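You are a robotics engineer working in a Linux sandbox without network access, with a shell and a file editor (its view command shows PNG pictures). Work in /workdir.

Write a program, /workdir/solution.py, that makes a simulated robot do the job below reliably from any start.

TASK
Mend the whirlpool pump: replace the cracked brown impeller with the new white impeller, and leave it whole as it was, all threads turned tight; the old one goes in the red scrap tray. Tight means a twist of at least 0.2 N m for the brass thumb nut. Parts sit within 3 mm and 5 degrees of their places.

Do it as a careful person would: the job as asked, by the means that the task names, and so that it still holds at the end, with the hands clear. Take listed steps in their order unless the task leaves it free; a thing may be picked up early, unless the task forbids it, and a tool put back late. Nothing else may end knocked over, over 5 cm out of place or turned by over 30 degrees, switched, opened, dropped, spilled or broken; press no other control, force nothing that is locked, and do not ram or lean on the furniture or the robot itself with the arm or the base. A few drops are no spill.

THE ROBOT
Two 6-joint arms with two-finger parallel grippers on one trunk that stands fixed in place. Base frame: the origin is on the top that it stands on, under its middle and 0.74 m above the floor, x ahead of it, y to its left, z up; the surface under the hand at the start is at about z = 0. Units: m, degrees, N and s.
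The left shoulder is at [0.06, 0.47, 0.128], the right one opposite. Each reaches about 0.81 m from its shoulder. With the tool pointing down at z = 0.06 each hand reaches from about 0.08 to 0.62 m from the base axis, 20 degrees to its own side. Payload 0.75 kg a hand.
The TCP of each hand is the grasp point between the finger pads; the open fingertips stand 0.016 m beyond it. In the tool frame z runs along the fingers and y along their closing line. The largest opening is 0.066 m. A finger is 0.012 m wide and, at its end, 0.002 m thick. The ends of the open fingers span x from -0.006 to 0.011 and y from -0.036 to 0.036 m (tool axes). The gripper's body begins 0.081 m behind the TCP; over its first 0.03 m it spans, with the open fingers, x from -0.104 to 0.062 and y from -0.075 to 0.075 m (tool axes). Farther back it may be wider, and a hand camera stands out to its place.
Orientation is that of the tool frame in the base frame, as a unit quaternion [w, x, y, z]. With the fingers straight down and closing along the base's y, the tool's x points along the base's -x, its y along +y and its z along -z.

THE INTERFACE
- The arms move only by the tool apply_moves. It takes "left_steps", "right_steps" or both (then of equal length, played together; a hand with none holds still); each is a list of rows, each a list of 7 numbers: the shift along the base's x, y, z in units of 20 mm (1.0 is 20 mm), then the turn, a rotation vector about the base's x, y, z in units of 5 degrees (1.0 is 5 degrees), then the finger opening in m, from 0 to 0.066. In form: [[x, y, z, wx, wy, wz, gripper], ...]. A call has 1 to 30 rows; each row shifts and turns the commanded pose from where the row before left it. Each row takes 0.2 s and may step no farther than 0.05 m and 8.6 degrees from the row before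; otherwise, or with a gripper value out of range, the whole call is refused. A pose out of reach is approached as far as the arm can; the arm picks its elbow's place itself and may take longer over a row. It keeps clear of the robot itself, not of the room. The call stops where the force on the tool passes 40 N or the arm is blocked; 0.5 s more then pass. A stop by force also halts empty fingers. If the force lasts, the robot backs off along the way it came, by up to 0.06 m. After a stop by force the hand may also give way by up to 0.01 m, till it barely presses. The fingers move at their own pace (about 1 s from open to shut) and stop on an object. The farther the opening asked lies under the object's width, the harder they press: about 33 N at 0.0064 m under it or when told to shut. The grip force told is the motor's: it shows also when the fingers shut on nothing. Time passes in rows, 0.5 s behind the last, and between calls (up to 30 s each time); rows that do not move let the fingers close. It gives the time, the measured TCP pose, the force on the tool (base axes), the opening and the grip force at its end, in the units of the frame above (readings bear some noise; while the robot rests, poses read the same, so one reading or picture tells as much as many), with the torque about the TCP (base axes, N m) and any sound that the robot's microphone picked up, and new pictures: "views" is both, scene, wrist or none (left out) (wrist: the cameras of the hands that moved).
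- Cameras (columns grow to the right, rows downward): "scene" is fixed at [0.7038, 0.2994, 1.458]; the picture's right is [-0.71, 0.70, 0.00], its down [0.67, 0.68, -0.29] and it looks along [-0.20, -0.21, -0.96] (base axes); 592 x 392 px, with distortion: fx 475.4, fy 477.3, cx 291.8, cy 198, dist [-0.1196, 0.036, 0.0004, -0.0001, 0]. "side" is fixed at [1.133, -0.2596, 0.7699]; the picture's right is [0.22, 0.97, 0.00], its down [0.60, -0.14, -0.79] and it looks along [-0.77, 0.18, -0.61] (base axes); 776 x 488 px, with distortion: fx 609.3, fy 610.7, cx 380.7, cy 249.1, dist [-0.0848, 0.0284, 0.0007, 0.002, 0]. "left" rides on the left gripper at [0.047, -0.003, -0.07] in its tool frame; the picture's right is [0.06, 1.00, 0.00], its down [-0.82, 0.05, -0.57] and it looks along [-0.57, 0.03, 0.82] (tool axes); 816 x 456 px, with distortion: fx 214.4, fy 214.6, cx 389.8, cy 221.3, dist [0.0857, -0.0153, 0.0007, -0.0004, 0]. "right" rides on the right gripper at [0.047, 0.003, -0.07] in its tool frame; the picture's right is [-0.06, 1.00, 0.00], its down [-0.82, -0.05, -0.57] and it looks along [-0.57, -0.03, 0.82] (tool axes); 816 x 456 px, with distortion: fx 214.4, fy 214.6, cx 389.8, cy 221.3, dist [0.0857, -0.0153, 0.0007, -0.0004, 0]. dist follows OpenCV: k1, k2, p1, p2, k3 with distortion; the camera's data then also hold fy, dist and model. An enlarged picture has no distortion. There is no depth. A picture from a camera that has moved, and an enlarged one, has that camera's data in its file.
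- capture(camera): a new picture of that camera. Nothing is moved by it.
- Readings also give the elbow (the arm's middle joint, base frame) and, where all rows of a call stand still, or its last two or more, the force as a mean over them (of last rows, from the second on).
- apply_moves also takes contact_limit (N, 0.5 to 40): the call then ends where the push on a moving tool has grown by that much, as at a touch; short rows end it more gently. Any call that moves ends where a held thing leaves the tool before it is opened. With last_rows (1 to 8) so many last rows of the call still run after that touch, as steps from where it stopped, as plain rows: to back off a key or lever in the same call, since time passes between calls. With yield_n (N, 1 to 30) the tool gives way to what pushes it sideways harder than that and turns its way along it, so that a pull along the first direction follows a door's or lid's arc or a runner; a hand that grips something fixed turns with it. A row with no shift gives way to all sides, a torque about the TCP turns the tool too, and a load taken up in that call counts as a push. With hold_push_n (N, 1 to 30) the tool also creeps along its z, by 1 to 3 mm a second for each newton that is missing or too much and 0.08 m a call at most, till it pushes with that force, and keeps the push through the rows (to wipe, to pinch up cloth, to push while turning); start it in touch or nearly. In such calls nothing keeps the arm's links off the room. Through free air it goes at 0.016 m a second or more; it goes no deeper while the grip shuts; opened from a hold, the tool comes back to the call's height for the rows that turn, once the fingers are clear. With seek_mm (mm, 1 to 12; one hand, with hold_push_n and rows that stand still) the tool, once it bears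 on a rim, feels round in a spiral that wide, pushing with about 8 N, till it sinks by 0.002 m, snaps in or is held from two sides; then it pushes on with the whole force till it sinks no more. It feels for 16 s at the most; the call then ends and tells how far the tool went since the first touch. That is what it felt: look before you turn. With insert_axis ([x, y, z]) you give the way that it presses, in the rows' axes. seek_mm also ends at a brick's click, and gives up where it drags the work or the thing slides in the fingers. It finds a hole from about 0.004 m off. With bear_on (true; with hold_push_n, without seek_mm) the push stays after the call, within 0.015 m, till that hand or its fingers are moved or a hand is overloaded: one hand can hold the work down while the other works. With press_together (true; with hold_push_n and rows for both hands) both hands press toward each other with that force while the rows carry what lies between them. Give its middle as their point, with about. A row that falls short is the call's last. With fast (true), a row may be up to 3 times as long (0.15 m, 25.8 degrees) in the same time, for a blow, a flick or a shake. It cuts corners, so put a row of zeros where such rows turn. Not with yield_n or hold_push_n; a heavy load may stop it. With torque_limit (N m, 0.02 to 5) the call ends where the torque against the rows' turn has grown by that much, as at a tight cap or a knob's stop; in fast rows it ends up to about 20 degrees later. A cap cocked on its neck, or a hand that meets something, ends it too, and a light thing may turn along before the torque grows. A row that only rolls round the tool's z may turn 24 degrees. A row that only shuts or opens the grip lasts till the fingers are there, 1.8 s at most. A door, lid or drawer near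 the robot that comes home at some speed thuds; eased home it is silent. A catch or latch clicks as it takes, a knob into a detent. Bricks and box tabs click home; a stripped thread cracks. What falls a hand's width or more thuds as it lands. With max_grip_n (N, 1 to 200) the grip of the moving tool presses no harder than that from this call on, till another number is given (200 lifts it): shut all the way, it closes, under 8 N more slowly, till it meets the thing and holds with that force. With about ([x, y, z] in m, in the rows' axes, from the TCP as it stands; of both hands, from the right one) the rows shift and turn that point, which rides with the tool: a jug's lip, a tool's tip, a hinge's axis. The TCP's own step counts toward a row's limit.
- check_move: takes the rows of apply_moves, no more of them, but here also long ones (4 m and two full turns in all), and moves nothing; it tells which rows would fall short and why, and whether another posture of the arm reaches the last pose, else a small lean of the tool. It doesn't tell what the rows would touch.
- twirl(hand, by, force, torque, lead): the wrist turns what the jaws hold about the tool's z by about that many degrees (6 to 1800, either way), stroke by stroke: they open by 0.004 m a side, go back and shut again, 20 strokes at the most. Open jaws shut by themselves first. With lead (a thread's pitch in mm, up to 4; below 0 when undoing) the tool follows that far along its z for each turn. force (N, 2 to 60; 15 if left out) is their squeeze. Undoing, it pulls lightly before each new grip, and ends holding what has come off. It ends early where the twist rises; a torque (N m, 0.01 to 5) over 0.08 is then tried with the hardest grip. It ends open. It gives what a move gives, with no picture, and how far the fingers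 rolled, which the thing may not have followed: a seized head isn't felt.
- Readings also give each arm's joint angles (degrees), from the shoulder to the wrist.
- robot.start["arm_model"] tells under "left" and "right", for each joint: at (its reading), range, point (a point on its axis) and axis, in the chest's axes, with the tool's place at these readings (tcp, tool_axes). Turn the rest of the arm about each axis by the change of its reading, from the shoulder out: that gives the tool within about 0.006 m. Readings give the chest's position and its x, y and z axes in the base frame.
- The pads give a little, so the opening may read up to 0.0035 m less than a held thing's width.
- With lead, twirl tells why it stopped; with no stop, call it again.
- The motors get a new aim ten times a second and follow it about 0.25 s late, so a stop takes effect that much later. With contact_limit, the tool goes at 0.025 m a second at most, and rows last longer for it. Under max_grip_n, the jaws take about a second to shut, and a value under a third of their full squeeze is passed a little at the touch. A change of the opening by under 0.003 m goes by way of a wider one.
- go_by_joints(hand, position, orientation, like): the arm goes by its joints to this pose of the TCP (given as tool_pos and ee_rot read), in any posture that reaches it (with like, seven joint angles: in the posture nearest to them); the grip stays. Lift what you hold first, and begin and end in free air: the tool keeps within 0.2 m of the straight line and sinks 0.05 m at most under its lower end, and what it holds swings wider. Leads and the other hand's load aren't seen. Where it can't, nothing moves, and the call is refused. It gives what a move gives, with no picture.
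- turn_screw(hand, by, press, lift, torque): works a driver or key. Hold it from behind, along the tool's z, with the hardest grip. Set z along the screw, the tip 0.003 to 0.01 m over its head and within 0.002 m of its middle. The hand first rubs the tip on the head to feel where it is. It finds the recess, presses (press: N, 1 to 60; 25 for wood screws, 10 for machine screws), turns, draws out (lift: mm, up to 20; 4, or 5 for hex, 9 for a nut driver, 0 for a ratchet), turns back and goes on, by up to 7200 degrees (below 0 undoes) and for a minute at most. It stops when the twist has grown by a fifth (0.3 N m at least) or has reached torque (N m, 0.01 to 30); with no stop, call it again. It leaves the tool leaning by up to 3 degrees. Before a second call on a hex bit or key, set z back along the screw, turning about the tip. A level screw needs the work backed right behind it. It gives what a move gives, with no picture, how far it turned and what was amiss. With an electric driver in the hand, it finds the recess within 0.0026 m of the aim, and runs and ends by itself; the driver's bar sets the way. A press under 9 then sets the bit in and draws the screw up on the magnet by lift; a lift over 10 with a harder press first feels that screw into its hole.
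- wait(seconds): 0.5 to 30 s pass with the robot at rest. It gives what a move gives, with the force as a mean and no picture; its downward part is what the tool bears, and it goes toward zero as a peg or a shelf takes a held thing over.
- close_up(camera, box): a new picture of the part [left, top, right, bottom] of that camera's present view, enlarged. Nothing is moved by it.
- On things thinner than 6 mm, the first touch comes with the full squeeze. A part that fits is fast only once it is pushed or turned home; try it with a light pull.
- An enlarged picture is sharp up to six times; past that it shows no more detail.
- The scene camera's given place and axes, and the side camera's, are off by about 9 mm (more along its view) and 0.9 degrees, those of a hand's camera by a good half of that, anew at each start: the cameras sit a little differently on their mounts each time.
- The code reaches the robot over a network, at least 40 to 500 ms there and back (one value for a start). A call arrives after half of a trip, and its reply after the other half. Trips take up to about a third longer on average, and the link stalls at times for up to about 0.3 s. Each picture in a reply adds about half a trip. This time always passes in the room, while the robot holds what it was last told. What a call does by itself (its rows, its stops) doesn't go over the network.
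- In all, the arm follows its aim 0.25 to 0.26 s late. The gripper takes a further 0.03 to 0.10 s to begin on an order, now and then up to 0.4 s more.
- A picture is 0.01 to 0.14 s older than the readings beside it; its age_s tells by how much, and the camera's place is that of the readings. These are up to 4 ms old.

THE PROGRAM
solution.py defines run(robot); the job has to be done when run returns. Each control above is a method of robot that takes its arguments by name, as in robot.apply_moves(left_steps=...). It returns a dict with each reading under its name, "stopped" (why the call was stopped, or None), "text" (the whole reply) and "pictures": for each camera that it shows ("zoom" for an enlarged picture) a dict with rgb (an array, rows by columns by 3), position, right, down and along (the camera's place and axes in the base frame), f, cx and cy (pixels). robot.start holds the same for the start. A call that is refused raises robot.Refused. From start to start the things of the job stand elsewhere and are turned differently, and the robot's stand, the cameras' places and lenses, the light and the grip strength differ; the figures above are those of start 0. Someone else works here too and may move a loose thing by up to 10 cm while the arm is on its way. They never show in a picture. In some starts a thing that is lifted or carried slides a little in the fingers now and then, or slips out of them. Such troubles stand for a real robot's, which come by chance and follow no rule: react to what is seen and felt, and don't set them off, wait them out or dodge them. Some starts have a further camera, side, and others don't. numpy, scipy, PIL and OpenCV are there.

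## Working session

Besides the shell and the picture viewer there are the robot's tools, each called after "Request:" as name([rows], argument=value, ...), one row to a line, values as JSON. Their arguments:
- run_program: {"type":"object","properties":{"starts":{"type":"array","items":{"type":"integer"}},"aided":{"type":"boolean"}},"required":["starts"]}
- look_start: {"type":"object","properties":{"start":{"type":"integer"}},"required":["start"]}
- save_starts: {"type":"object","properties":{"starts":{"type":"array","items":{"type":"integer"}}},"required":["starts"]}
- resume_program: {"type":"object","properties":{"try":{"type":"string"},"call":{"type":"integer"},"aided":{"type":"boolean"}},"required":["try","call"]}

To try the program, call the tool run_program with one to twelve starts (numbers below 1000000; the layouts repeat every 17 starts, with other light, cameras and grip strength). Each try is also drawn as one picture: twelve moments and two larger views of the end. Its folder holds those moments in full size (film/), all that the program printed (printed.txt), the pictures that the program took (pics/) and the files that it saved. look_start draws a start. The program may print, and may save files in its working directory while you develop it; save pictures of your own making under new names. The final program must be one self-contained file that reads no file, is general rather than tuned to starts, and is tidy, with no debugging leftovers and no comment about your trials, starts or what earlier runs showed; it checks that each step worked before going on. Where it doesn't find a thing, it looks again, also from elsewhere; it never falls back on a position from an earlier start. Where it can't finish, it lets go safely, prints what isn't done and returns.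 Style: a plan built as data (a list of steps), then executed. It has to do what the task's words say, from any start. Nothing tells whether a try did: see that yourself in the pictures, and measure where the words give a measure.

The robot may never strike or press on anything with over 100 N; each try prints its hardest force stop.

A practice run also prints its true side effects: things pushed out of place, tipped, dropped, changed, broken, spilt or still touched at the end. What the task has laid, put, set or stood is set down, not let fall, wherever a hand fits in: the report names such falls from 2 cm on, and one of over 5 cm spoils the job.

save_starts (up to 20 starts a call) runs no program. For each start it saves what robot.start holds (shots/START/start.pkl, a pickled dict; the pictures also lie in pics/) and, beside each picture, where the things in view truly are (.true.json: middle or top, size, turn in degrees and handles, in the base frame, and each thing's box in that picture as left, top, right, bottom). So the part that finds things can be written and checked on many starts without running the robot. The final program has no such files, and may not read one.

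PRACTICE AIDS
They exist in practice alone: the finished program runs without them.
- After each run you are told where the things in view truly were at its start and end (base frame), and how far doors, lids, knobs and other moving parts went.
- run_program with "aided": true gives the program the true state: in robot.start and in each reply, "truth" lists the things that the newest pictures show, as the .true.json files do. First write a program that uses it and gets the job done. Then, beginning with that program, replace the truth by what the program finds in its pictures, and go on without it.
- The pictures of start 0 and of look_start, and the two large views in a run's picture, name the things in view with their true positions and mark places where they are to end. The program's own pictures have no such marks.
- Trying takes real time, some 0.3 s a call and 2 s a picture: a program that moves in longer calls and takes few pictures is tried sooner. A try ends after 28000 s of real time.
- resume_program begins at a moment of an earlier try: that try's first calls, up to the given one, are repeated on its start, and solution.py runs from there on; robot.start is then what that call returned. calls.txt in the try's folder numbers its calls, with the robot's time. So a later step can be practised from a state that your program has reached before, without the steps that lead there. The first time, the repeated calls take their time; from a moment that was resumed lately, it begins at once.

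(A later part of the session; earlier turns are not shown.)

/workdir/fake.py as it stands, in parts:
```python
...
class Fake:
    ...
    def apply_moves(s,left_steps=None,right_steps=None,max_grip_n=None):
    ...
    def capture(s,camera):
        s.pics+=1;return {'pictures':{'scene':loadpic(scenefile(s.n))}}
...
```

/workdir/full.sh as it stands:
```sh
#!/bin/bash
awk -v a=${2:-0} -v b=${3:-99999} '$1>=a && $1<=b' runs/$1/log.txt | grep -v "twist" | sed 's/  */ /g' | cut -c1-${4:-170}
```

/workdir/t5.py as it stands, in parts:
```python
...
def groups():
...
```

```bash
cd /workdir; ./full.sh 032_start179 296 356 190 | grep -v "^[0-9 .]*#.*pump" | cut -c1-150; ./full.sh 032_start178 276 286 190 | cut -c1-150
```

```text
 296 562.8 TRUTH cove 236 -71 167 y176 t0 | nut 54 -213 19 y-15 t0 | nut 311 -50 163 y-179 t0 | tray 99 185 15 y168 t0
 297 562.8 #48 nut 0.91 [315.1 -49.3 142.6] y18.7 ax(-0.2,0.7)
 298 565.5 >r 1 p[314.6 -47.6 181.6] y-45 l0 lag[0.2 -1.7 -9.4] [-1.9 0.1 0.5] w37.9 g0 F[0.8, 1.3, -4.4] T0.03 
 298 565.5 = recentre 0.009844
 299 569.5 >r 14 p[317.7 -48.9 183.1] y-142 l2 lag[3.3 -3.0 -7.9] [-2.6 0.9 -0.9] w25.2 g33 F[-0.9, -3.0, -3.1] T-0.02 
 300 571.5 >r 5 p[314.4 -46.4 182.6] y-206 l1 lag[0.0 -0.5 -6.8] [-1.9 1.6 1. ] w38.1 g0 F[8.9, 15.2, 5.3] T-0.04 
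 301 573.3 >r 5 p[314.1 -46.2 182.4] y87 l-1 lag[-0.3 -0.3 -9.7] [-1.3 1.8 0.5] w38.1 g0 F[10.9, 19.6, 5.2] T-0.04 
 302 575.2 >r 5 p[316.2 -47.3 183.9] y21 l-1 lag[1.8 -1.4 -9.3] [-0.9 0.8 0.7] w38.1 g0 F[8.1, 13.8, 1.9] T0.01 
 303 577.0 >r 5 p[314.9 -47.9 181.6] y-45 l0 lag[0.5 -2.0 -9.0] [-1.8 0.1 0.8] w38.1 g0 F[2.0, 3.5, -1.7] T-0.04 
 304 581.0 >r 14 p[322.4 -52.0 183.3] y-142 l2 lag[8.0 -6.1 -7.3] [-2.7 0.6 -1.4] w24.7 g34 F[-2.7, -7.2, -3.4] T-0.02 
 305 583.1 >r 5 p[315.0 -47.2 183.9] y-206 l1 lag[0.6 -1.3 -5.5] [-2. 1.5 0.7] w37.9 g0 F[1.4, 1.1, -1.9] T-0.02 
 306 584.9 >r 5 p[314.1 -46.3 180.1] y87 l-1 lag[-0.3 -0.4 -10.8] [-1.3 1.8 0.9] w38.1 g0 F[11.2, 19.7, 3.9] T-0.06 
 307 586.9 >r 5 p[319.3 -49.1 183.3] y20 l-1 lag[4.9 -3.2 -10.7] [-1. 0.5 -0.1] w38.4 g0 F[10.8, 14.7, 3.4] T0.01 
 308 588.7 >r 5 p[313.7 -47.3 182.6] y-45 l0 lag[-0.7 -1.4 -8.8] [-1.7 0.2 0.8] w38.0 g0 F[2.3, 5.5, -1.4] T-0.01 
 309 588.7 TRUTH moto 239 -75 81 y173 t0 | cove 239 -74 167 y173 t0 | nut 315 -57 164 y-80 t0 | impe 239 -75 155 y173 t0 | tray 524 -210 7 y129 t0
 310 588.7 #49 nut 0.92 [318.9 -55.3 143.8] y18.7 ax(-0.1,0.8)
 311 591.6 >r 1 p[316.6 -49.1 183.5] y-45 l0 lag[-0.8 -0.2 -9.1] [-1.6 0.2 0.5] w38.0 g0 F[9.2, 14.9, 1.9] T-0.01 
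 311 591.6 = recentre 0.01104
 312 595.4 >r 14 p[330.0 -56.7 187.1] y-143 l2 lag[12.6 -7.8 -5.5] [-2.3 0.3 -1.8] w23.6 g33 F[6.5, 0.5, -5.5] T-0.06 
 313 597.5 >r 5 p[318.1 -50.1 186.0] y-207 l1 lag[0.7 -1.2 -4.9] [-1.7 1.5 0.5] w37.5 g0 F[8.7, 12.7, 3.9] T0.01 
 314 599.3 >r 5 p[321.7 -49.4 183.6] y88 l-0 lag[4.3 -0.5 -8.9] [-0.9 1.4 0.9] w38.3 g2 F[14.3, 20.9, 5.2] T0.08 
 315 601.1 >r 5 p[326.7 -55.4 184.6] y20 l-1 lag[9.3 -6.5 -9.9] [-1.2 0.5 -0.1] w38.0 g1 F[7.4, 6.6, -1.8] T0.05 
 316 602.9 >r 5 p[316.6 -50.4 185.2] y-45 l0 lag[-0.8 -1.5 -6.9] [-1.7 -0. 0.7] w37.8 g0 F[-2.5, -5.4, -6.2] T-0.02 
 317 606.9 >r 14 p[315.7 -51.4 193.2] y-141 l2 lag[-1.7 -2.5 1.1] [-1.9 0.7 -0. ] w0.0 g26 F[-9.1, -14.0, -7.4] T0.01 
 317 606.9 !!TROUBLE the fingers have no nut between them
 317 606.9 RECOVER
 318 608.6 >r 1 p[296.4 -37.9 193.5] y-138 l2 lag[-21.0 11.0 1.4] [-1. 1.2 3.4] w43.9 g0 F[-10.1, -6.1, -4.6] T0.08 
 319 610.4 >r 5 p[317.3 -51.2 238.0] y-141 l2 lag[-0.1 -2.3 0.9] [-1.9 0.7 0.1] w44.5 g0 F[-9.6, -17.0, -9.7] T0.05 
 319 610.4 UNSCREW third nut
 319 610.4 SET_ROUND third nut 1
 319 610.4 = stance (right [0.0 0.0 7.0] y0.0 ax(0.0,0.0) DOWN -105 160)
 321 623.5 >r 40 p[320.0 -55.7 219.7] y-46 l1 lag[1.1 -0.8 -9.1] [-2.1 0.3 0.5] w45.8 g0 F[13.0, 19.9, 8.1] T0.03 
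 322 623.5 TRUTH moto 247 -80 81 y172 t0 | cove 247 -79 167 y172 t0 | impe 517 -246 20 y-14 t0 | nut 323 -64 164 y-36 t0 | nut -66 -156 19 y44 t0 | im
 322 623.5 #51 nut 0.83 [327.4 -62.8 142.9] y13.3 ax(0.1,0.1)
 322 623.5 = see_pump [-73.8 -26.1 9.2] y-160.0 ax(-0.0,-0.2)
 323 628.5 >r 7 p[326.6 -63.9 212.2] y-47 l-0 lag[-2.9 -2.3 5.0] [-0.3 -0.6 0.4] w45.8 g0 F[0.2, 1.5, 5.0] T0.01 
 324 630.9 >r 7 p[327.1 -61.7 209.5] y-47 l-0 lag[-2.9 -1.7 4.5] [-0.2 -0.6 0.4] w45.8 g0 F[1.8, 2.4, 4.9] T0.02 
 325 630.9 TRUTH leaf 414 -407 133 y129 t0
 326 630.9 #52 nut 0.83 [327.4 -63.0 144.1] y13.3 ax(-0.1,0.4)
 327 633.2 >r 2 p[327.3 -62.2 188.8] y-47 l0 lag[-2.7 -2.2 0.9] [-0.8 -0.3 0.6] w45.8 g0 F[4.6, 6.1, 4.3] T0.01 
 328 634.2 >r 1 p[327.4 -62.0 181.6] y-47 l0 lag[-2.6 -2.0 1.4] [-0.8 -0.3 0.6] w45.8 g0 F[4.6, 6.6, 5.1] T-0.00 
 329 634.2 TRUTH nut 54 -213 19 y-15 t0
 330 634.2 #53 nut 0.86 [327.2 -63.0 144.7] y13.3 ax(-0.2,0.6)
 331 639.4 >r 14 p[328.8 -63.0 183.2] y-142 l3 lag[-1.2 -3.0 -7.4] [-2.3 1.1 -0.1] w25.2 g33 F[-6.3, -8.2, -9.6] T-0.04 
 332 641.7 >r 5 p[328.8 -62.5 186.7] y-208 l1 lag[-1.2 -2.5 -4.7] [-1.7 1.6 0.9] w37.9 g0 F[5.8, 9.1, 3.8] T0.00 
 333 643.5 >r 5 p[329.5 -61.2 186.2] y86 l-1 lag[-0.5 -1.2 -7.8] [-1.2 1.7 1. ] w37.9 g0 F[8.5, 13.7, 2.2] T0.00 
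 334 645.3 >r 5 p[330.8 -62.3 184.2] y20 l-1 lag[0.8 -2.3 -9.4] [-0.7 0.8 0.6] w37.9 g0 F[11.6, 17.9, 5.1] T0.02 
 335 647.2 >r 5 p[330.0 -62.8 183.9] y-47 l0 lag[0.0 -2.8 -6.7] [-1.5 0.2 0.7] w37.9 g0 F[0.0, -0.3, -3.6] T-0.00 
 336 651.2 >r 14 p[328.0 -63.7 185.1] y-142 l3 lag[-2.0 -3.7 -5.5] [-2.5 0.9 -0.3] w26.0 g33 F[-6.4, -9.4, -1.9] T-0.06 
 337 653.4 >r 5 p[328.1 -61.9 185.5] y-208 l2 lag[-1.9 -1.9 -3.4] [-1.5 1.7 0.9] w38.1 g0 F[4.6, 6.6, 2.6] T-0.01 
 338 655.3 >r 5 p[328.3 -61.5 183.2] y86 l-1 lag[-1.7 -1.5 -9.5] [-1.2 1.6 0.8] w38.1 g0 F[8.6, 12.1, 0.7] T-0.02 
 339 657.1 >r 5 p[329.7 -62.4 184.3] y20 l-2 lag[-0.3 -2.4 -10.8] [-1.1 1. 0.6] w38.1 g0 F[11.7, 16.9, 3.6] T-0.05 
 340 658.9 >r 5 p[330.1 -62.9 183.1] y-47 l0 lag[0.1 -2.9 -8.5] [-1.6 0.3 0.7] w38.1 g0 F[3.6, 3.3, -2.7] T0.02 
 341 658.9 TRUTH moto 247 -81 81 y171 t0 | cove 248 -80 167 y171 t0 | nut 324 -65 166 y120 t0 | impe 247 -81 155 y171 t0
 342 658.9 #54 nut 0.88 [328.1 -64.7 145.9] y13.3 ax(-0.5,0.8)
 343 661.9 >r 1 p[329.5 -63.0 183.5] y-47 l0 lag[1.0 -2.2 -9.3] [-1.6 0.3 0.6] w38.1 g0 F[4.7, 6.6, -2.2] T0.02 
 343 661.9 = recentre 0.01215
 344 665.9 >r 14 p[329.0 -66.2 193.1] y-142 l2 lag[0.5 -5.4 0.3] [-1.8 0.8 -0.1] w26.2 g33 F[-7.1, -12.0, -4.6] T0.00 
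 345 668.1 >r 5 p[326.7 -63.0 191.3] y-208 l1 lag[-1.8 -2.2 0.9] [-1.1 1.2 0.8] w38.1 g0 F[1.0, -0.8, 1.2] T-0.00 
 346 669.9 >r 5 p[327.2 -62.6 186.7] y86 l-1 lag[-1.3 -1.8 -5.7] [-0.9 1.4 1. ] w38.1 g0 F[0.7, 3.5, -2.3] T-0.02 
 347 671.7 >r 5 p[328.9 -62.8 186.9] y20 l-2 lag[0.4 -2.0 -9.4] [-1. 0.9 0.9] w38.1 g0 F[4.1, 7.2, -1.4] T0.01 
 348 673.5 >r 5 p[328.9 -64.4 184.2] y-47 l0 lag[0.4 -3.6 -9.1] [-1.7 0.3 0.6] w38.1 g0 F[1.5, 3.2, -3.9] T0.02 
 349 677.6 >r 14 p[328.5 -65.1 194.0] y-142 l2 lag[0.0 -4.3 0.7] [-1.8 0.8 -0.3] w0.0 g26 F[-2.9, -4.7, -1.2] T-0.02 
 349 677.6 !!TROUBLE the fingers have no nut between them
 349 677.6 RECOVER
 350 679.2 >r 1 p[328.5 -64.8 193.9] y-142 l2 lag[0.0 -4.0 0.6] [-1.8 0.7 0.4] w45.5 g0 F[0.4, 0.0, 2.2] T-0.01 
 351 681.0 >r 5 p[328.5 -63.6 237.4] y-142 l2 lag[0.0 -2.8 -0.9] [-1.7 0.6 -0. ] w45.5 g0 F[-10.0, -16.4, -8.3] T-0.03 
 351 681.0 UNSCREW third nut
 351 681.0 SET_ROUND third nut 1
 351 681.0 = stance (right [0.0 0.0 7.0] y0.0 ax(0.0,0.0) DOWN -110 160)
 353 694.3 >r 40 p[329.0 -64.8 221.7] y-53 l1 lag[1.2 -0.5 -9.2] [-1.9 0.1 0.5] w45.5 g0 F[12.0, 19.1, 7.4] T0.01 
 354 694.3 TRUTH cove 247 -80 167 y171 t0 | nut 356 50 11 y108 t77 | tray 99 185 15 y168 t0
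 354 694.3 #56 nut 0.19 [329.3 -61.9 139.9] y12.4 ax(-0.6,0.0)
 354 694.3 !!TROUBLE the third nut is not in its place on the pump
 354 694.3 RECOVER
 355 698.3 >r 1 p[328.9 -65.0 222.1] y-53 l1 lag[1.1 -0.7 -8.8] [-1.9 0.1 0.5] w60.5 g0 F[2.5, 3.6, -3.1] T0.06 
 356 700.1 >r 5 p[323.8 -71.3 271.2] y-53 l1 lag[-0.1 -0.8 -4.7] [-1.4 -0.1 0.7] w60.5 g0 F[-6.2, -10.0, -8.6] T0.00 
 356 700.1 PICK third nut
 356 700.1 LOCATE third nut
 356 700.1 INSPECT third nut 
 276 444.3 >r 5 p[377.0 -27.7 177.9] y-212 l0 lag[-0.4 -1.6 -12.4] [-2.1 1.8 0.5] w38.4 g0 F[11.3, 17.1, 4.8] T-0.01 
 277 445.9 >r 5 p[380.1 -26.8 187.0] y79 l8 lag[2.7 -0.7 -11.9] [-1. 1.3 0.4] w38.6 g1 F[15.4, 18.2, 6.5] T0.01 
 278 447.4 >r 5 p[383.0 -30.4 182.3] y11 l6 lag[5.6 -4.3 -13.8] [-1. 0.8 -0.1] w38.6 g1 F[8.5, 8.2, 0.4] T-0.01 
 279 448.9 >r 4 p[376.2 -26.7 180.6] y-34 l0 lag[-1.2 -0.6 -13.4] [-1.5 0.4 0.2] w38.2 g0 F[2.2, 1.6, -2.8] T0.00 
 280 448.9 TRUTH moto 310 -59 81 y179 t0 | cove 310 -59 167 y179 t0 | nut 384 -34 161 y-135 t0 | impe 310 -59 155 y179 t0
 281 448.9 #48 nut 0.88 [385.9 -34.5 143.0] y26.8 ax(-0.3,0.5)
 282 450.5 >r 1 p[376.6 -27.2 181.0] y-34 l0 lag[-3.8 1.9 -14.2] [-1.6 0.5 0. ] w38.2 g0 F[3.2, 5.3, -1.4] T-0.02 
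 282 450.5 = recentre 0.007934
 283 452.6 >r 13 p[367.8 -22.6 180.8] y12 l5 lag[0.0 0.0 0.0] [0. 0. 0.] w0.0 g24 F[2.7, 3.7, 0.6] T-0.01 stopped in row 6 (right hand): the held thin
 283 452.6 !!TROUBLE the right arm was stopped in row 6 (right hand): the held thing left the tool; the commanded pose is now the measured one
 283 452.6 RECOVER
 284 453.9 >r 1 p[365.9 -22.8 180.6] y12 l5 lag[-1.9 -0.2 -0.2] [-0.4 0.1 0.1] w45.3 g0 F[-6.2, -7.7, -4.6] T-0.01 
 285 455.5 >r 5 p[364.0 -26.1 227.4] y12 l5 lag[-1.7 -0.3 1.6] [-0.2 -0. -0. ] w45.3 g0 F[-9.6, -13.5, -8.0] T-0.03 
 285 455.5 UNSCREW third nut
 285 455.5 SET_ROUND third nut 1
 285 455.5 = stance (right [-0.5 -0.7 6.9] y53.2 ax(4.5,6.0) DOWN -160 160)
 286 464.7 >r 24 p[381.2 -43.7 229.8] y-107 l-5 lag[0.7 -2.2 1.8] [-1.9 0.6 -0.4] w45.3 g0 F[-11.0, -16.6, -9.5] T-0.04 
```

```bash
cd /workdir; cp solution.py /tmp/sol_prev.py; cat > solution.py <<'EOF'
import numpy as np
from scipy.spatial.transform import Rotation as R
def run(robot):
    def st(r,tag):
        w,x,y,z=r['right_ee_rot'];M=R.from_quat([x,y,z,w]).as_matrix()
        c=robot.capture(camera='right');T=[t for t in c.get('truth',[]) if 'yaw' in t]
        n=[t for t in T if 'nut' in t['name'] and t['centre'][2]>0.1];p=[t for t in T if 'moto' in t['name']]
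        f=lambda t:f"{np.round(np.array(t['centre'])*1000,1).tolist()} y{t['yaw']:.0f} t{t['tilt']:.0f}"
        print(tag,np.round(np.array(r['right_tool_pos'])*1000,1).tolist(),f"y{np.degrees(np.arctan2(M[1,1],M[0,1]))-90:.0f} w{r['right_width']*1000:.1f} Fz{r['right_force'][2]} T{-np.dot(r['right_wrist_torque'],M[:,2]):.2f}",'|',*map(f,n),'|',*map(f,p),(r.get('stopped') or '')[:40],*[x for x in r['text'].split('\n') if 'heard' in x])
        return M
    M=st(robot.start,'start');ax=-M[:,2]
    st(robot.apply_moves(right_steps=[[0,0,0,0,0,0,0.0]]),'shut')
    for k in range(14):
        r=robot.apply_moves(right_steps=[[0,0,0,*(ax*11/5).tolist(),0.0]]);st(r,k)
        if r['right_width']<0.015: break
EOF
```

```text
(no output)
```

Request:
resume_program(try="032_start172", call=332, aided=true)

```text
start 172: the program ran to its end; ended at 641 s after 31 calls; force stops 0; side effects: wp nut1 is still touched; picture: runs/034_start172/film.png
truly, at the start (base frame, m): pump motor middle [0.277, -0.017, 0.081], turned 147.0 degrees; pump cover middle [0.277, -0.016, 0.167], turned 147.0 degrees; new white impeller middle [0.404, 0.173, 0.016], turned 73.0 degrees; brass thumb nut middle [0.234, -0.082, 0.16], turned 147.0 degrees; brass thumb nut middle [0.353, -0.035, 0.16], turned 147.0 degrees; brass thumb nut middle [0.23, 0.045, 0.16], turned 147.0 degrees; cracked brown impeller middle [0.277, -0.017, 0.155], turned 147.0 degrees; scrap top [0.063, 0.2, 0.004], turned 169.0 degrees; red scrap tray middle [0.063, 0.2, 0.015], turned 169.0 degrees; green spares tray middle [0.546, -0.201, 0.007], turned 124.0 degrees; pump leaflet middle [0.428, -0.406, 0.133], turned 140.0 degrees
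truly, at the end (base frame, m): pump motor middle [0.278, -0.019, 0.081], turned 146.0 degrees; pump cover middle [0.278, -0.019, 0.167], turned 146.0 degrees; new white impeller middle [0.404, 0.173, 0.016], turned 73.0 degrees; brass thumb nut middle [0.112, -0.178, 0.019], turned -112.0 degrees; brass thumb nut middle [0.353, -0.04, 0.169], turned 119.0 degrees; brass thumb nut middle [0.266, 0.21, 0.019], turned -164.0 degrees; cracked brown impeller middle [0.278, -0.019, 0.155], turned 146.0 degrees; scrap top [0.063, 0.2, 0.004], turned 169.0 degrees; green spares tray middle [0.546, -0.201, 0.007], turned 124.0 degrees; pump leaflet middle [0.428, -0.406, 0.133], turned 140.0 degrees; red scrap tray middle [0.063, 0.2, 0.015], turned 169.0 degrees
start [356.4, -44.4, 187.6] y-74 w38.0 Fz-7.1 T0.03 | [353.0, -39.0, 166.0] y-33 t0 | [278.0, -19.0, 81.0] y146 t0 
shut [355.8, -43.8, 187.8] y-74 w25.1 Fz0.0 T0.04 | [353.0, -38.0, 166.0] y-34 t1 | [278.0, -19.0, 81.0] y146 t0 
0 [355.8, -43.8, 187.8] y-64 w25.1 Fz-0.3 T-0.02 | [353.0, -38.0, 166.0] y-24 t2 | [278.0, -19.0, 81.0] y146 t0 
1 [356.1, -44.0, 187.8] y-52 w25.1 Fz-0.1 T0.02 | [353.0, -38.0, 166.0] y-13 t2 | [278.0, -19.0, 81.0] y146 t0 
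2 [356.0, -44.0, 187.9] y-41 w25.1 Fz-0.3 T-0.02 | [353.0, -38.0, 166.0] y-2 t2 | [278.0, -19.0, 81.0] y146 t0 
3 [355.8, -44.6, 190.3] y-30 w25.1 Fz-7.9 T0.01 | [352.0, -39.0, 169.0] y9 t2 | [278.0, -19.0, 81.0] y146 t0 
4 [356.0, -44.4, 190.5] y-19 w25.1 Fz-8.9 T-0.04 | [352.0, -39.0, 169.0] y20 t2 | [278.0, -19.0, 81.0] y146 t0 
5 [355.8, -44.4, 190.5] y-8 w25.1 Fz-8.6 T-0.03 | [352.0, -39.0, 169.0] y31 t3 | [278.0, -19.0, 81.0] y146 t0 
6 [356.0, -44.4, 190.2] y2 w25.1 Fz-8.8 T-0.01 | [352.0, -39.0, 169.0] y42 t3 | [278.0, -19.0, 81.0] y146 t0 
7 [356.4, -43.7, 190.4] y13 w25.1 Fz-8.9 T-0.02 | [353.0, -39.0, 169.0] y53 t3 | [278.0, -19.0, 81.0] y146 t0 
8 [356.9, -43.8, 190.0] y24 w25.1 Fz-8.7 T0.01 | [353.0, -39.0, 168.0] y64 t3 | [278.0, -19.0, 81.0] y146 t0 
9 [356.8, -44.2, 190.3] y35 w25.1 Fz-1.8 T0.00 | [353.0, -39.0, 168.0] y75 t3 | [278.0, -19.0, 81.0] y146 t0 
10 [356.9, -44.2, 190.4] y46 w25.1 Fz-8.8 T0.01 | [353.0, -40.0, 169.0] y86 t3 | [278.0, -19.0, 81.0] y146 t0 
11 [356.9, -44.3, 190.6] y57 w25.1 Fz-9.9 T0.02 | [353.0, -40.0, 169.0] y97 t3 | [278.0, -19.0, 81.0] y146 t0 
12 [357.2, -44.2, 190.8] y68 w25.1 Fz-8.2 T0.04 | [353.0, -40.0, 169.0] y108 t3 | [278.0, -19.0, 81.0] y146 t0 
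13 [356.7, -43.9, 190.4] y79 w25.1 Fz-7.6 T0.00 | [353.0, -40.0, 169.0] y119 t3 | [278.0, -19.0, 81.0] y146 t0
```

```bash
cd /workdir; python3 - <<'EOF'
s=open('solution.py').read()
s=s[:s.index("    st(robot.apply_moves(right_steps=[[0,0,0,0,0,0,0.0]]),'shut')")]
s+='''    Z=lambda dz,g:[0,0,dz/20,0,0,0,g]
    Ro=lambda a,g:[0,0,0,*(ax*a/5).tolist(),g]
    for rep,(pre,dz) in enumerate(((-5,0),(0,-5),(0,-5))):
        st(robot.apply_moves(right_steps=[Z(pre,0.038)]),'pre')
        st(robot.apply_moves(right_steps=[Z(0,0.0),Z(dz,0.0)]),'shut')
        for k in range(5):
            r=robot.apply_moves(right_steps=[Ro(15,0.0)]*2);st(r,k)
            if r['right_width']<0.015: return
        st(robot.apply_moves(right_steps=[Z(0,0.038),Z(-dz,0.038)]+[Ro(-15,0.038)]*10),'back')
'''
open('solution.py','w').write(s)
EOF
```

```text
(no output)
```

Request:
resume_program(try="032_start172", call=332, aided=true)

```text
start 172: the program ran to its end; ended at 665 s after 49 calls; force stops 0; side effects: none; picture: runs/035_start172/film.png
truly, at the start (base frame, m): pump motor middle [0.277, -0.017, 0.081], turned 147.0 degrees; pump cover middle [0.277, -0.016, 0.167], turned 147.0 degrees; new white impeller middle [0.404, 0.173, 0.016], turned 73.0 degrees; brass thumb nut middle [0.234, -0.082, 0.16], turned 147.0 degrees; brass thumb nut middle [0.353, -0.035, 0.16], turned 147.0 degrees; brass thumb nut middle [0.23, 0.045, 0.16], turned 147.0 degrees; cracked brown impeller middle [0.277, -0.017, 0.155], turned 147.0 degrees; scrap top [0.063, 0.2, 0.004], turned 169.0 degrees; red scrap tray middle [0.063, 0.2, 0.015], turned 169.0 degrees; green spares tray middle [0.546, -0.201, 0.007], turned 124.0 degrees; pump leaflet middle [0.428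, -0.406, 0.133], turned 140.0 degrees
truly, at the end (base frame, m): pump motor middle [0.278, -0.019, 0.081], turned 146.0 degrees; pump cover middle [0.278, -0.019, 0.167], turned 146.0 degrees; new white impeller middle [0.404, 0.173, 0.016], turned 73.0 degrees; brass thumb nut middle [0.112, -0.178, 0.019], turned -112.0 degrees; brass thumb nut middle [0.353, -0.039, 0.166], turned 51.0 degrees; brass thumb nut middle [0.266, 0.21, 0.019], turned -164.0 degrees; cracked brown impeller middle [0.278, -0.019, 0.155], turned 146.0 degrees; scrap top [0.063, 0.2, 0.004], turned 169.0 degrees; green spares tray middle [0.546, -0.201, 0.007], turned 124.0 degrees; pump leaflet middle [0.428, -0.406, 0.133], turned 140.0 degrees; red scrap tray middle [0.063, 0.2, 0.015], turned 169.0 degrees
.0, -19.0, 81.0] y146 t0 
0 [356.1, -43.6, 182.7] y-45 w25.3 Fz-1.0 T0.01 | [353.0, -39.0, 166.0] y-5 t1 | [278.0, -19.0, 81.0] y146 t0 
1 [355.8, -44.2, 185.8] y-14 w25.3 Fz-6.9 T-0.02 | [353.0, -39.0, 169.0] y25 t2 | [278.0, -19.0, 81.0] y146 t0 
2 [355.7, -44.2, 185.5] y16 w25.3 Fz-5.8 T-0.01 | [353.0, -39.0, 169.0] y55 t2 | [278.0, -19.0, 81.0] y146 t0 
3 [355.8, -44.4, 185.5] y46 w25.3 Fz-8.0 T0.00 | [353.0, -40.0, 169.0] y85 t3 | [278.0, -19.0, 81.0] y146 t0 
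4 [356.2, -44.4, 185.5] y75 w25.3 Fz-8.1 T0.01 | [353.0, -40.0, 169.0] y115 t3 | [278.0, -19.0, 81.0] y146 t0 
back [358.8, -44.2, 174.8] y-74 w38.1 Fz5.1 T0.01 | [353.0, -38.0, 166.0] y116 t0 | [278.0, -19.0, 81.0] y146 t0 
pre [358.6, -44.2, 175.0] y-74 w38.1 Fz4.2 T0.01 | [353.0, -38.0, 166.0] y116 t0 | [278.0, -19.0, 81.0] y146 t0 
shut [357.8, -43.3, 174.9] y-74 w23.2 Fz7.0 T0.06 | [354.0, -39.0, 166.0] y110 t3 | [278.0, -19.0, 81.0] y146 t0 
0 [357.0, -43.0, 176.7] y-45 w23.2 Fz2.7 T-0.01 | [354.0, -39.0, 168.0] y139 t3 | [278.0, -19.0, 81.0] y146 t0 
1 [356.8, -43.2, 178.9] y-15 w23.2 Fz-8.5 T-0.02 | [354.0, -39.0, 170.0] y169 t2 | [278.0, -19.0, 81.0] y146 t0 
2 [356.3, -43.0, 180.4] y15 w23.2 Fz-9.7 T-0.04 | [353.0, -39.0, 172.0] y-161 t2 | [278.0, -19.0, 81.0] y146 t0 
3 [355.5, -43.0, 180.1] y46 w23.2 Fz-6.4 T0.01 | [352.0, -39.0, 171.0] y-130 t3 | [278.0, -19.0, 81.0] y146 t0 
4 [355.2, -43.5, 179.8] y76 w23.2 Fz-9.0 T0.01 | [352.0, -39.0, 171.0] y-101 t4 | [278.0, -19.0, 81.0] y146 t0 
back [358.1, -42.8, 175.8] y-74 w38.5 Fz-3.0 T0.06 | [353.0, -39.0, 166.0] y-102 t0 | [278.0, -19.0, 81.0] y146 t0 
pre [358.0, -43.0, 176.3] y-74 w38.5 Fz-3.8 T0.01 | [353.0, -39.0, 166.0] y-102 t0 | [278.0, -19.0, 81.0] y146 t0 
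shut [356.9, -43.3, 176.0] y-74 w24.5 Fz8.1 T-0.02 | [353.0, -38.0, 166.0] y-105 t0 | [278.0, -19.0, 81.0] y146 t0 
0 [356.4, -43.4, 176.1] y-45 w24.4 Fz2.8 T-0.02 | [353.0, -38.0, 166.0] y-75 t1 | [278.0, -19.0, 81.0] y146 t0 
1 [356.2, -43.8, 180.5] y-15 w24.4 Fz-8.6 T-0.01 | [352.0, -39.0, 170.0] y-45 t1 | [278.0, -19.0, 81.0] y146 t0 
2 [356.2, -43.8, 180.8] y16 w24.4 Fz-3.7 T0.00 | [353.0, -40.0, 170.0] y-15 t2 | [278.0, -19.0, 81.0] y146 t0 
3 [356.2, -43.8, 180.5] y46 w24.4 Fz-4.5 T0.02 | [353.0, -40.0, 170.0] y15 t3 | [278.0, -19.0, 81.0] y146 t0 
4 [355.8, -43.9, 180.5] y75 w24.4 Fz-6.7 T0.02 | [353.0, -40.0, 170.0] y45 t3 | [278.0, -19.0, 81.0] y146 t0 
back [359.0, -43.0, 174.2] y-74 w38.2 Fz3.8 T0.02 | [353.0, -39.0, 166.0] y51 t0 | [278.0, -19.0, 81.0] y146 t0
```

```bash
cd /workdir; cat > t43.py <<'EOF'
import re,glob,sys
import numpy as np
# z lag of the open hand against roll, for each set of strokes
for f in sorted(glob.glob(f'runs/{sys.argv[1]}*/log.txt')):
    L=open(f).read().split('\n');cur=None;out=[]
    for l in L:
        m=re.search(r'SET_ROUND (\w+) nut (\S+)',l)
        if m: cur=dict(h=f"{f[5:-8]} {l.split()[0]} {m.group(1)} {m.group(2)}",o={},c={});out.append(cur)
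        if re.search('PICK|SCREW_ON|WITHDRAW|RECOVER',l): cur=None
        if not cur: continue
        m=re.search(r'= stance \((\w+) \S+ \S+ \S+ y(\S+) ax\((\S+),(\S+)\) DOWN (\S+) (\S+)\)',l)
        if m: cur['h']+=f" {m.group(1)[0]} {m.group(5)}..{m.group(6)}"
        m=re.search(r'>\w (\d+) p\[(\S+) (\S+) (\S+)\] y(\S+) l(\S+) lag\[(\S+) (\S+) (\S+)\].* w(\S+) g(\S+) .* T(\S+)',l)
        if m:
            n,x,y,z,yaw,_,_,_,lz,w,g,T=[float(v) for v in m.groups()]
            sy=.47 if '>l' in l else -.47;b=np.degrees(np.arctan2(y/1e3-sy,x/1e3-.06));r=int(round(((yaw-b+180)%360-180)/15)*15)
            cur['r']=np.hypot(y/1e3-sy,x/1e3-.06)
            if 36<w<40 and n>1: cur['o'].setdefault(r,[]).append(lz)
            elif g>10 and n>8: cur['c'].setdefault(r,[]).append(lz)
    for c in out:
        if c['o']: print(c['h'],f"R{c['r']:.2f} open",' '.join(f"{r}:{np.mean(v):.0f}" for r,v in sorted(c['o'].items()) if len(v)>1),'| closed',' '.join(f"{r}:{np.round(v).astype(int).tolist()}" for r,v in sorted(c['c'].items())).replace(',',''))
EOF
python3 t43.py 032
```

```text
032_start172 10 first 1 r -160..160 R0.42 open -165:-1 -120:-4 -45:-5 30:-3 90:2 | closed 165:[1 1 0 0 2 -2 1 0]
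032_start172 135 second 1 l -160..160 R0.46 open -165:1 -120:1 -45:-1 30:-4 90:-2 | closed 165:[-5 1 2 0 1 0 0 0]
032_start172 254 third 1 r -130..160 R0.52 open -135:-6 -105:-10 -45:-12 30:-11 90:-4 | closed -45:[0] 165:[-6 -6 -7 -5 -4 -6 -2 -1]
032_start172 402 third 1 r -125..160 R0.52 open -120:0 | closed -15:[0] 165:[1]
032_start172 451 third 1 r -120..160 R0.54 open  | closed 165:[1 2]
032_start173 10 first 1 r -160..115 R0.40 open -165:-2 -90:-5 -45:-3 -15:-5 45:-1 | closed 120:[0 -2 -1 -2 -2 -1 -3 0 0 0]
032_start173 127 second 1 r -155..150 R0.45 open -150:-5 -105:-8 -45:-8 15:-6 90:-1 | closed 150:[-3 -3 -5 -4 -4 -4 -4 0]
032_start173 247 third 1 r -160..160 R0.52 open -165:-4 -120:-12 -45:-14 -15:-7 30:-10 90:-4 | closed 165:[-4 -3 -3 -5 -6 -4 -2 -2]
032_start173 545 first -1 r -160..115 R0.40 open -90:-3 -30:-4 45:-0 120:0 | closed -165:[-3 4 0 -1 0 -1]
032_start173 675 second -1 r -155..150 R0.45 open -90:-5 -30:-5 15:-12 45:-1 105:-1 150:-1 | closed -150:[-4 5 -2 -2 -2]
032_start173 834 third -1 r -160..160 R0.24 open -90:-9 -30:-10 15:-8 45:-4 120:-2 165:-3 | closed -165:[-6 -2 -4 -3 -6 -4]
032_start178 10 first 1 r -160..115 R0.42 open -165:-3 -90:-6 -45:-5 -15:-6 45:-3 | closed 120:[-1 -1 -2 -2 -2 -2 -4 -2 -1 0]
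032_start178 133 second 1 r -150..155 R0.47 open -150:-6 -105:-10 -45:-11 30:-9 90:-4 | closed 150:[-2 -6 -4 -7 -4 -7 -6 -2]
032_start178 254 third 1 r -90..160 R0.54 open -90:-13 -45:-13 30:-12 90:-10 | closed -45:[0] 165:[-10 -9]
032_start178 285 third 1 r -160..160 R0.54 open -165:1 -120:-5 -45:-9 30:-9 90:1 | closed 165:[-1 2 -1 1 1 2]
032_start178 559 first -1 r -160..120 R0.42 open -90:1 -30:-1 30:1 105:5 120:6 | closed -165:[-5 11 5 4 5 4]
032_start178 709 second -1 r -150..155 R0.47 open -90:-1 -15:-2 15:-7 45:2 105:4 150:4 | closed -150:[-4 10 3 3 3]
032_start178 882 third -1 r -90..160 R0.24 open -15:0 45:3 120:4 165:4 | closed -90:[-7 4 0 -2 0 0]
032_start179 8 first 1 r -160..105 R0.37 open -165:1 -90:-2 -45:-2 -30:-3 45:-0 | closed 105:[1 1 2 1 1 1 0 2 1 1]
032_start179 131 second 1 r -160..140 R0.45 open -165:-1 -120:-5 -45:-7 15:-6 75:0 | closed 135:[1 -1 0 -1 0 -1 0 0]
032_start179 254 third 1 r -105..160 R0.49 open -105:-8 -45:-9 -15:-1 30:-10 90:-5 | closed 165:[0 -8 -7 -8 -8 -7 -6 1]
032_start179 319 third 1 r -105..160 R0.49 open -105:-8 -30:-10 30:-8 90:-2 | closed 165:[-7 -6 0 1]
032_start179 579 first -1 r -120..160 R0.36 open -60:-2 15:-1 75:0 135:1 165:1 | closed -120:[-3 6 5 5 2 0]
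032_start179 729 second -1 r -160..140 R0.44 open -90:-3 -30:-5 30:-3 90:-0 135:1 | closed -165:[-5 6 0 0 0]
032_start179 890 third -1 r -105..160 R0.24 open -45:-3 30:-1 90:-1 165:-1 | closed -105:[-4 3 -1 -2 -2 -2]
```

```bash
cd /workdir; python3 - <<'EOF'
s=open('solution.py').read()
s=s[:s.index("    Z=lambda")]
s+='''    Z=lambda dz,g:[0,0,dz/20,0,0,0,g]
    ax=R.from_rotvec([1.7,0,0],degrees=True).apply(ax)
    Ro=lambda a,g:[0,0,0,*(ax*a/5).tolist(),g]
    for rep,(pre,n) in enumerate(((-2,7),(0,7),(2,7),(0,7))):
        st(robot.apply_moves(right_steps=[Z(pre,0.038)]),'pre')
        r=robot.apply_moves(right_steps=[Z(0,0.0),Z(0,0.0)]+[Ro(22.3,0.0)]*n);st(r,'roll')
        if r['right_width']<0.015: return
        st(robot.apply_moves(right_steps=[Z(0,0.038)]+[Ro(-22.3,0.038)]*n),'back')
'''
open('solution.py','w').write(s)
EOF
```

```text
(no output)
```

Request:
resume_program(try="032_start172", call=332, aided=true)

```text
start 172: the program ran to its end; ended at 650 s after 25 calls; force stops 0; side effects: none; picture: runs/036_start172/film.png
truly, at the start (base frame, m): pump motor middle [0.277, -0.017, 0.081], turned 147.0 degrees; pump cover middle [0.277, -0.016, 0.167], turned 147.0 degrees; new white impeller middle [0.404, 0.173, 0.016], turned 73.0 degrees; brass thumb nut middle [0.234, -0.082, 0.16], turned 147.0 degrees; brass thumb nut middle [0.353, -0.035, 0.16], turned 147.0 degrees; brass thumb nut middle [0.23, 0.045, 0.16], turned 147.0 degrees; cracked brown impeller middle [0.277, -0.017, 0.155], turned 147.0 degrees; scrap top [0.063, 0.2, 0.004], turned 169.0 degrees; red scrap tray middle [0.063, 0.2, 0.015], turned 169.0 degrees; green spares tray middle [0.546, -0.201, 0.007], turned 124.0 degrees; pump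 leaflet middle [0.428, -0.406, 0.133], turned 140.0 degrees
truly, at the end (base frame, m): pump motor middle [0.278, -0.019, 0.081], turned 146.0 degrees; pump cover middle [0.278, -0.019, 0.167], turned 146.0 degrees; new white impeller middle [0.404, 0.173, 0.016], turned 73.0 degrees; brass thumb nut middle [0.112, -0.178, 0.019], turned -112.0 degrees; brass thumb nut middle [0.353, -0.038, 0.166], turned -131.0 degrees; brass thumb nut middle [0.266, 0.21, 0.019], turned -164.0 degrees; cracked brown impeller middle [0.278, -0.019, 0.155], turned 146.0 degrees; scrap top [0.063, 0.2, 0.004], turned 169.0 degrees; green spares tray middle [0.546, -0.201, 0.007], turned 124.0 degrees; pump leaflet middle [0.428, -0.406, 0.133], turned 140.0 degrees; red scrap tray middle [0.063, 0.2, 0.015], turned 169.0 degrees
start [356.4, -44.4, 187.6] y-74 w38.0 Fz-7.1 T0.03 | [353.0, -39.0, 166.0] y-33 t0 | [278.0, -19.0, 81.0] y146 t0 
pre [356.5, -44.2, 187.8] y-74 w38.0 Fz1.2 T0.02 | [353.0, -39.0, 166.0] y-33 t0 | [278.0, -19.0, 81.0] y146 t0 
roll [356.0, -44.6, 188.0] y81 w25.2 Fz-1.8 T-0.05 | [353.0, -39.0, 167.0] y122 t4 | [278.0, -19.0, 81.0] y146 t0 
back [357.5, -44.8, 187.8] y-74 w38.1 Fz-5.0 T0.02 | [353.0, -38.0, 166.0] y121 t0 | [278.0, -19.0, 81.0] y146 t0 
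pre [357.5, -44.7, 187.8] y-74 w38.1 Fz-3.3 T0.04 | [353.0, -38.0, 166.0] y121 t0 | [278.0, -19.0, 81.0] y146 t0 
roll [356.2, -44.3, 188.1] y81 w25.5 Fz-1.2 T-0.01 | [353.0, -39.0, 167.0] y-89 t2 | [278.0, -19.0, 81.0] y146 t0 
back [356.8, -45.2, 187.7] y-74 w37.7 Fz-3.2 T-0.02 | [353.0, -38.0, 166.0] y-92 t0 | [278.0, -19.0, 81.0] y146 t0 
pre [356.9, -45.2, 187.7] y-74 w37.7 Fz-3.2 T0.03 | [353.0, -38.0, 166.0] y-92 t0 | [278.0, -19.0, 81.0] y146 t0 
roll [355.7, -43.9, 190.8] y82 w26.2 Fz-7.2 T-0.05 | [353.0, -40.0, 169.0] y63 t5 | [278.0, -19.0, 81.0] y146 t0 
back [357.1, -44.5, 189.2] y-74 w38.4 Fz-6.5 T0.00 | [353.0, -38.0, 166.0] y65 t0 | [278.0, -19.0, 81.0] y146 t0 
pre [357.2, -44.5, 189.3] y-74 w38.4 Fz-4.3 T0.07 | [353.0, -38.0, 166.0] y65 t0 | [278.0, -19.0, 81.0] y146 t0 
roll [355.7, -43.3, 190.1] y82 w25.5 Fz-2.0 T-0.00 | [353.0, -39.0, 167.0] y-134 t2 | [278.0, -19.0, 81.0] y146 t0 
back [357.7, -45.1, 186.2] y-74 w38.3 Fz-0.7 T0.01 | [353.0, -38.0, 166.0] y-131 t0 | [278.0, -19.0, 81.0] y146 t0
```

```bash
cd /workdir; cat > solution.py <<'EOF'
import numpy as np
from scipy.spatial.transform import Rotation as R
def run(robot):
    w,x,y,z=robot.start['right_ee_rot'];M=R.from_quat([x,y,z,w]).as_matrix()
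    ax=R.from_rotvec([1.7,0,0],degrees=True).apply(-M[:,2])
    Z=lambda dz,g=0.042:[0,0,dz/20,0,0,0,g]
    Ro=lambda a,g=0.042:[0,0,0,*(ax*a/5).tolist(),g]
    S=dict(z=191.4)
    def go(rows):
        r=robot.apply_moves(right_steps=rows);S['z']+=sum(x[2] for x in rows)*20;p=np.array(r['right_tool_pos'])*1000
        return f"{p[2]-S['z']:.1f}({p[0]-356.9:.0f},{p[1]+41.5:.0f})"
    def legs(tag,n,k): print(tag,*[go([Ro(np.sign(n)*22.3)]*k) for _ in range(abs(n))])
    for _ in range(2):
        legs('ccw',4,3);legs('cw ',-4,3)
    print('up6',go([Z(6)]));legs('ccw',4,3);legs('cw ',-4,3)
    print('dn8',go([Z(-8)]));legs('ccw',4,3);legs('cw ',-4,3)
    for _ in range(2):
        legs('ccw',1,12);legs('cw ',-1,12)
    legs('ccw',2,6);legs('cw ',-2,6)
    print('up6',go([Z(6)]));legs('ccw',1,12);legs('cw ',-1,12)
EOF
```

```text
(no output)
```

Request:
resume_program(try="032_start172", call=332)

```text
start 172: the program ran to its end; ended at 694 s after 45 calls; force stops 0; side effects: none; picture: runs/037_start172/film.png
truly, at the start (base frame, m): pump motor middle [0.277, -0.017, 0.081], turned 147.0 degrees; pump cover middle [0.277, -0.016, 0.167], turned 147.0 degrees; new white impeller middle [0.404, 0.173, 0.016], turned 73.0 degrees; brass thumb nut middle [0.234, -0.082, 0.16], turned 147.0 degrees; brass thumb nut middle [0.353, -0.035, 0.16], turned 147.0 degrees; brass thumb nut middle [0.23, 0.045, 0.16], turned 147.0 degrees; cracked brown impeller middle [0.277, -0.017, 0.155], turned 147.0 degrees; scrap top [0.063, 0.2, 0.004], turned 169.0 degrees; red scrap tray middle [0.063, 0.2, 0.015], turned 169.0 degrees; green spares tray middle [0.546, -0.201, 0.007], turned 124.0 degrees; pump leaflet middle [0.428, -0.406, 0.133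], turned 140.0 degrees
truly, at the end (base frame, m): pump motor middle [0.278, -0.019, 0.081], turned 146.0 degrees; pump cover middle [0.278, -0.019, 0.167], turned 146.0 degrees; new white impeller middle [0.404, 0.173, 0.016], turned 73.0 degrees; brass thumb nut middle [0.112, -0.178, 0.019], turned -112.0 degrees; brass thumb nut middle [0.353, -0.039, 0.166], turned -33.0 degrees; brass thumb nut middle [0.266, 0.21, 0.019], turned -164.0 degrees; cracked brown impeller middle [0.278, -0.019, 0.155], turned 146.0 degrees; scrap top [0.063, 0.2, 0.004], turned 169.0 degrees; green spares tray middle [0.546, -0.201, 0.007], turned 124.0 degrees; pump leaflet middle [0.428, -0.406, 0.133], turned 140.0 degrees; red scrap tray middle [0.063, 0.2, 0.015], turned 169.0 degrees
ccw -6.2(-1,-0) -7.7(-1,-2) -0.0(-1,-2) 0.1(0,-3)
cw  -0.2(-1,-1) -11.9(0,-0) -11.6(2,-2) -4.1(1,-3)
ccw -6.2(0,-0) -6.8(-1,-2) 0.1(-1,-3) 0.1(1,-4)
cw  -3.7(-0,-1) -12.0(0,-0) -11.1(2,-2) -7.1(0,-3)
up6 -4.4(1,-3)
ccw -6.9(-0,-0) -6.0(-1,-2) -0.2(-1,-3) 0.0(1,-3)
cw  -4.1(-0,-1) -10.8(1,-1) -11.4(2,-2) -4.6(1,-2)
dn8 -8.5(1,-2)
ccw -11.4(0,0) -8.8(-1,-2) -0.4(-1,-3) -0.7(1,-3)
cw  -5.0(0,-1) -11.4(0,-1) -10.5(2,-2) -7.5(1,-3)
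ccw -0.7(0,-3)
cw  -6.5(1,-3)
ccw -0.2(0,-4)
cw  -8.9(0,-3)
ccw -9.8(-1,-1) -0.2(0,-3)
cw  -11.0(0,-0) -6.9(1,-4)
up6 -5.9(0,-3)
ccw -0.1(1,-3)
cw  -5.5(1,-3)
```

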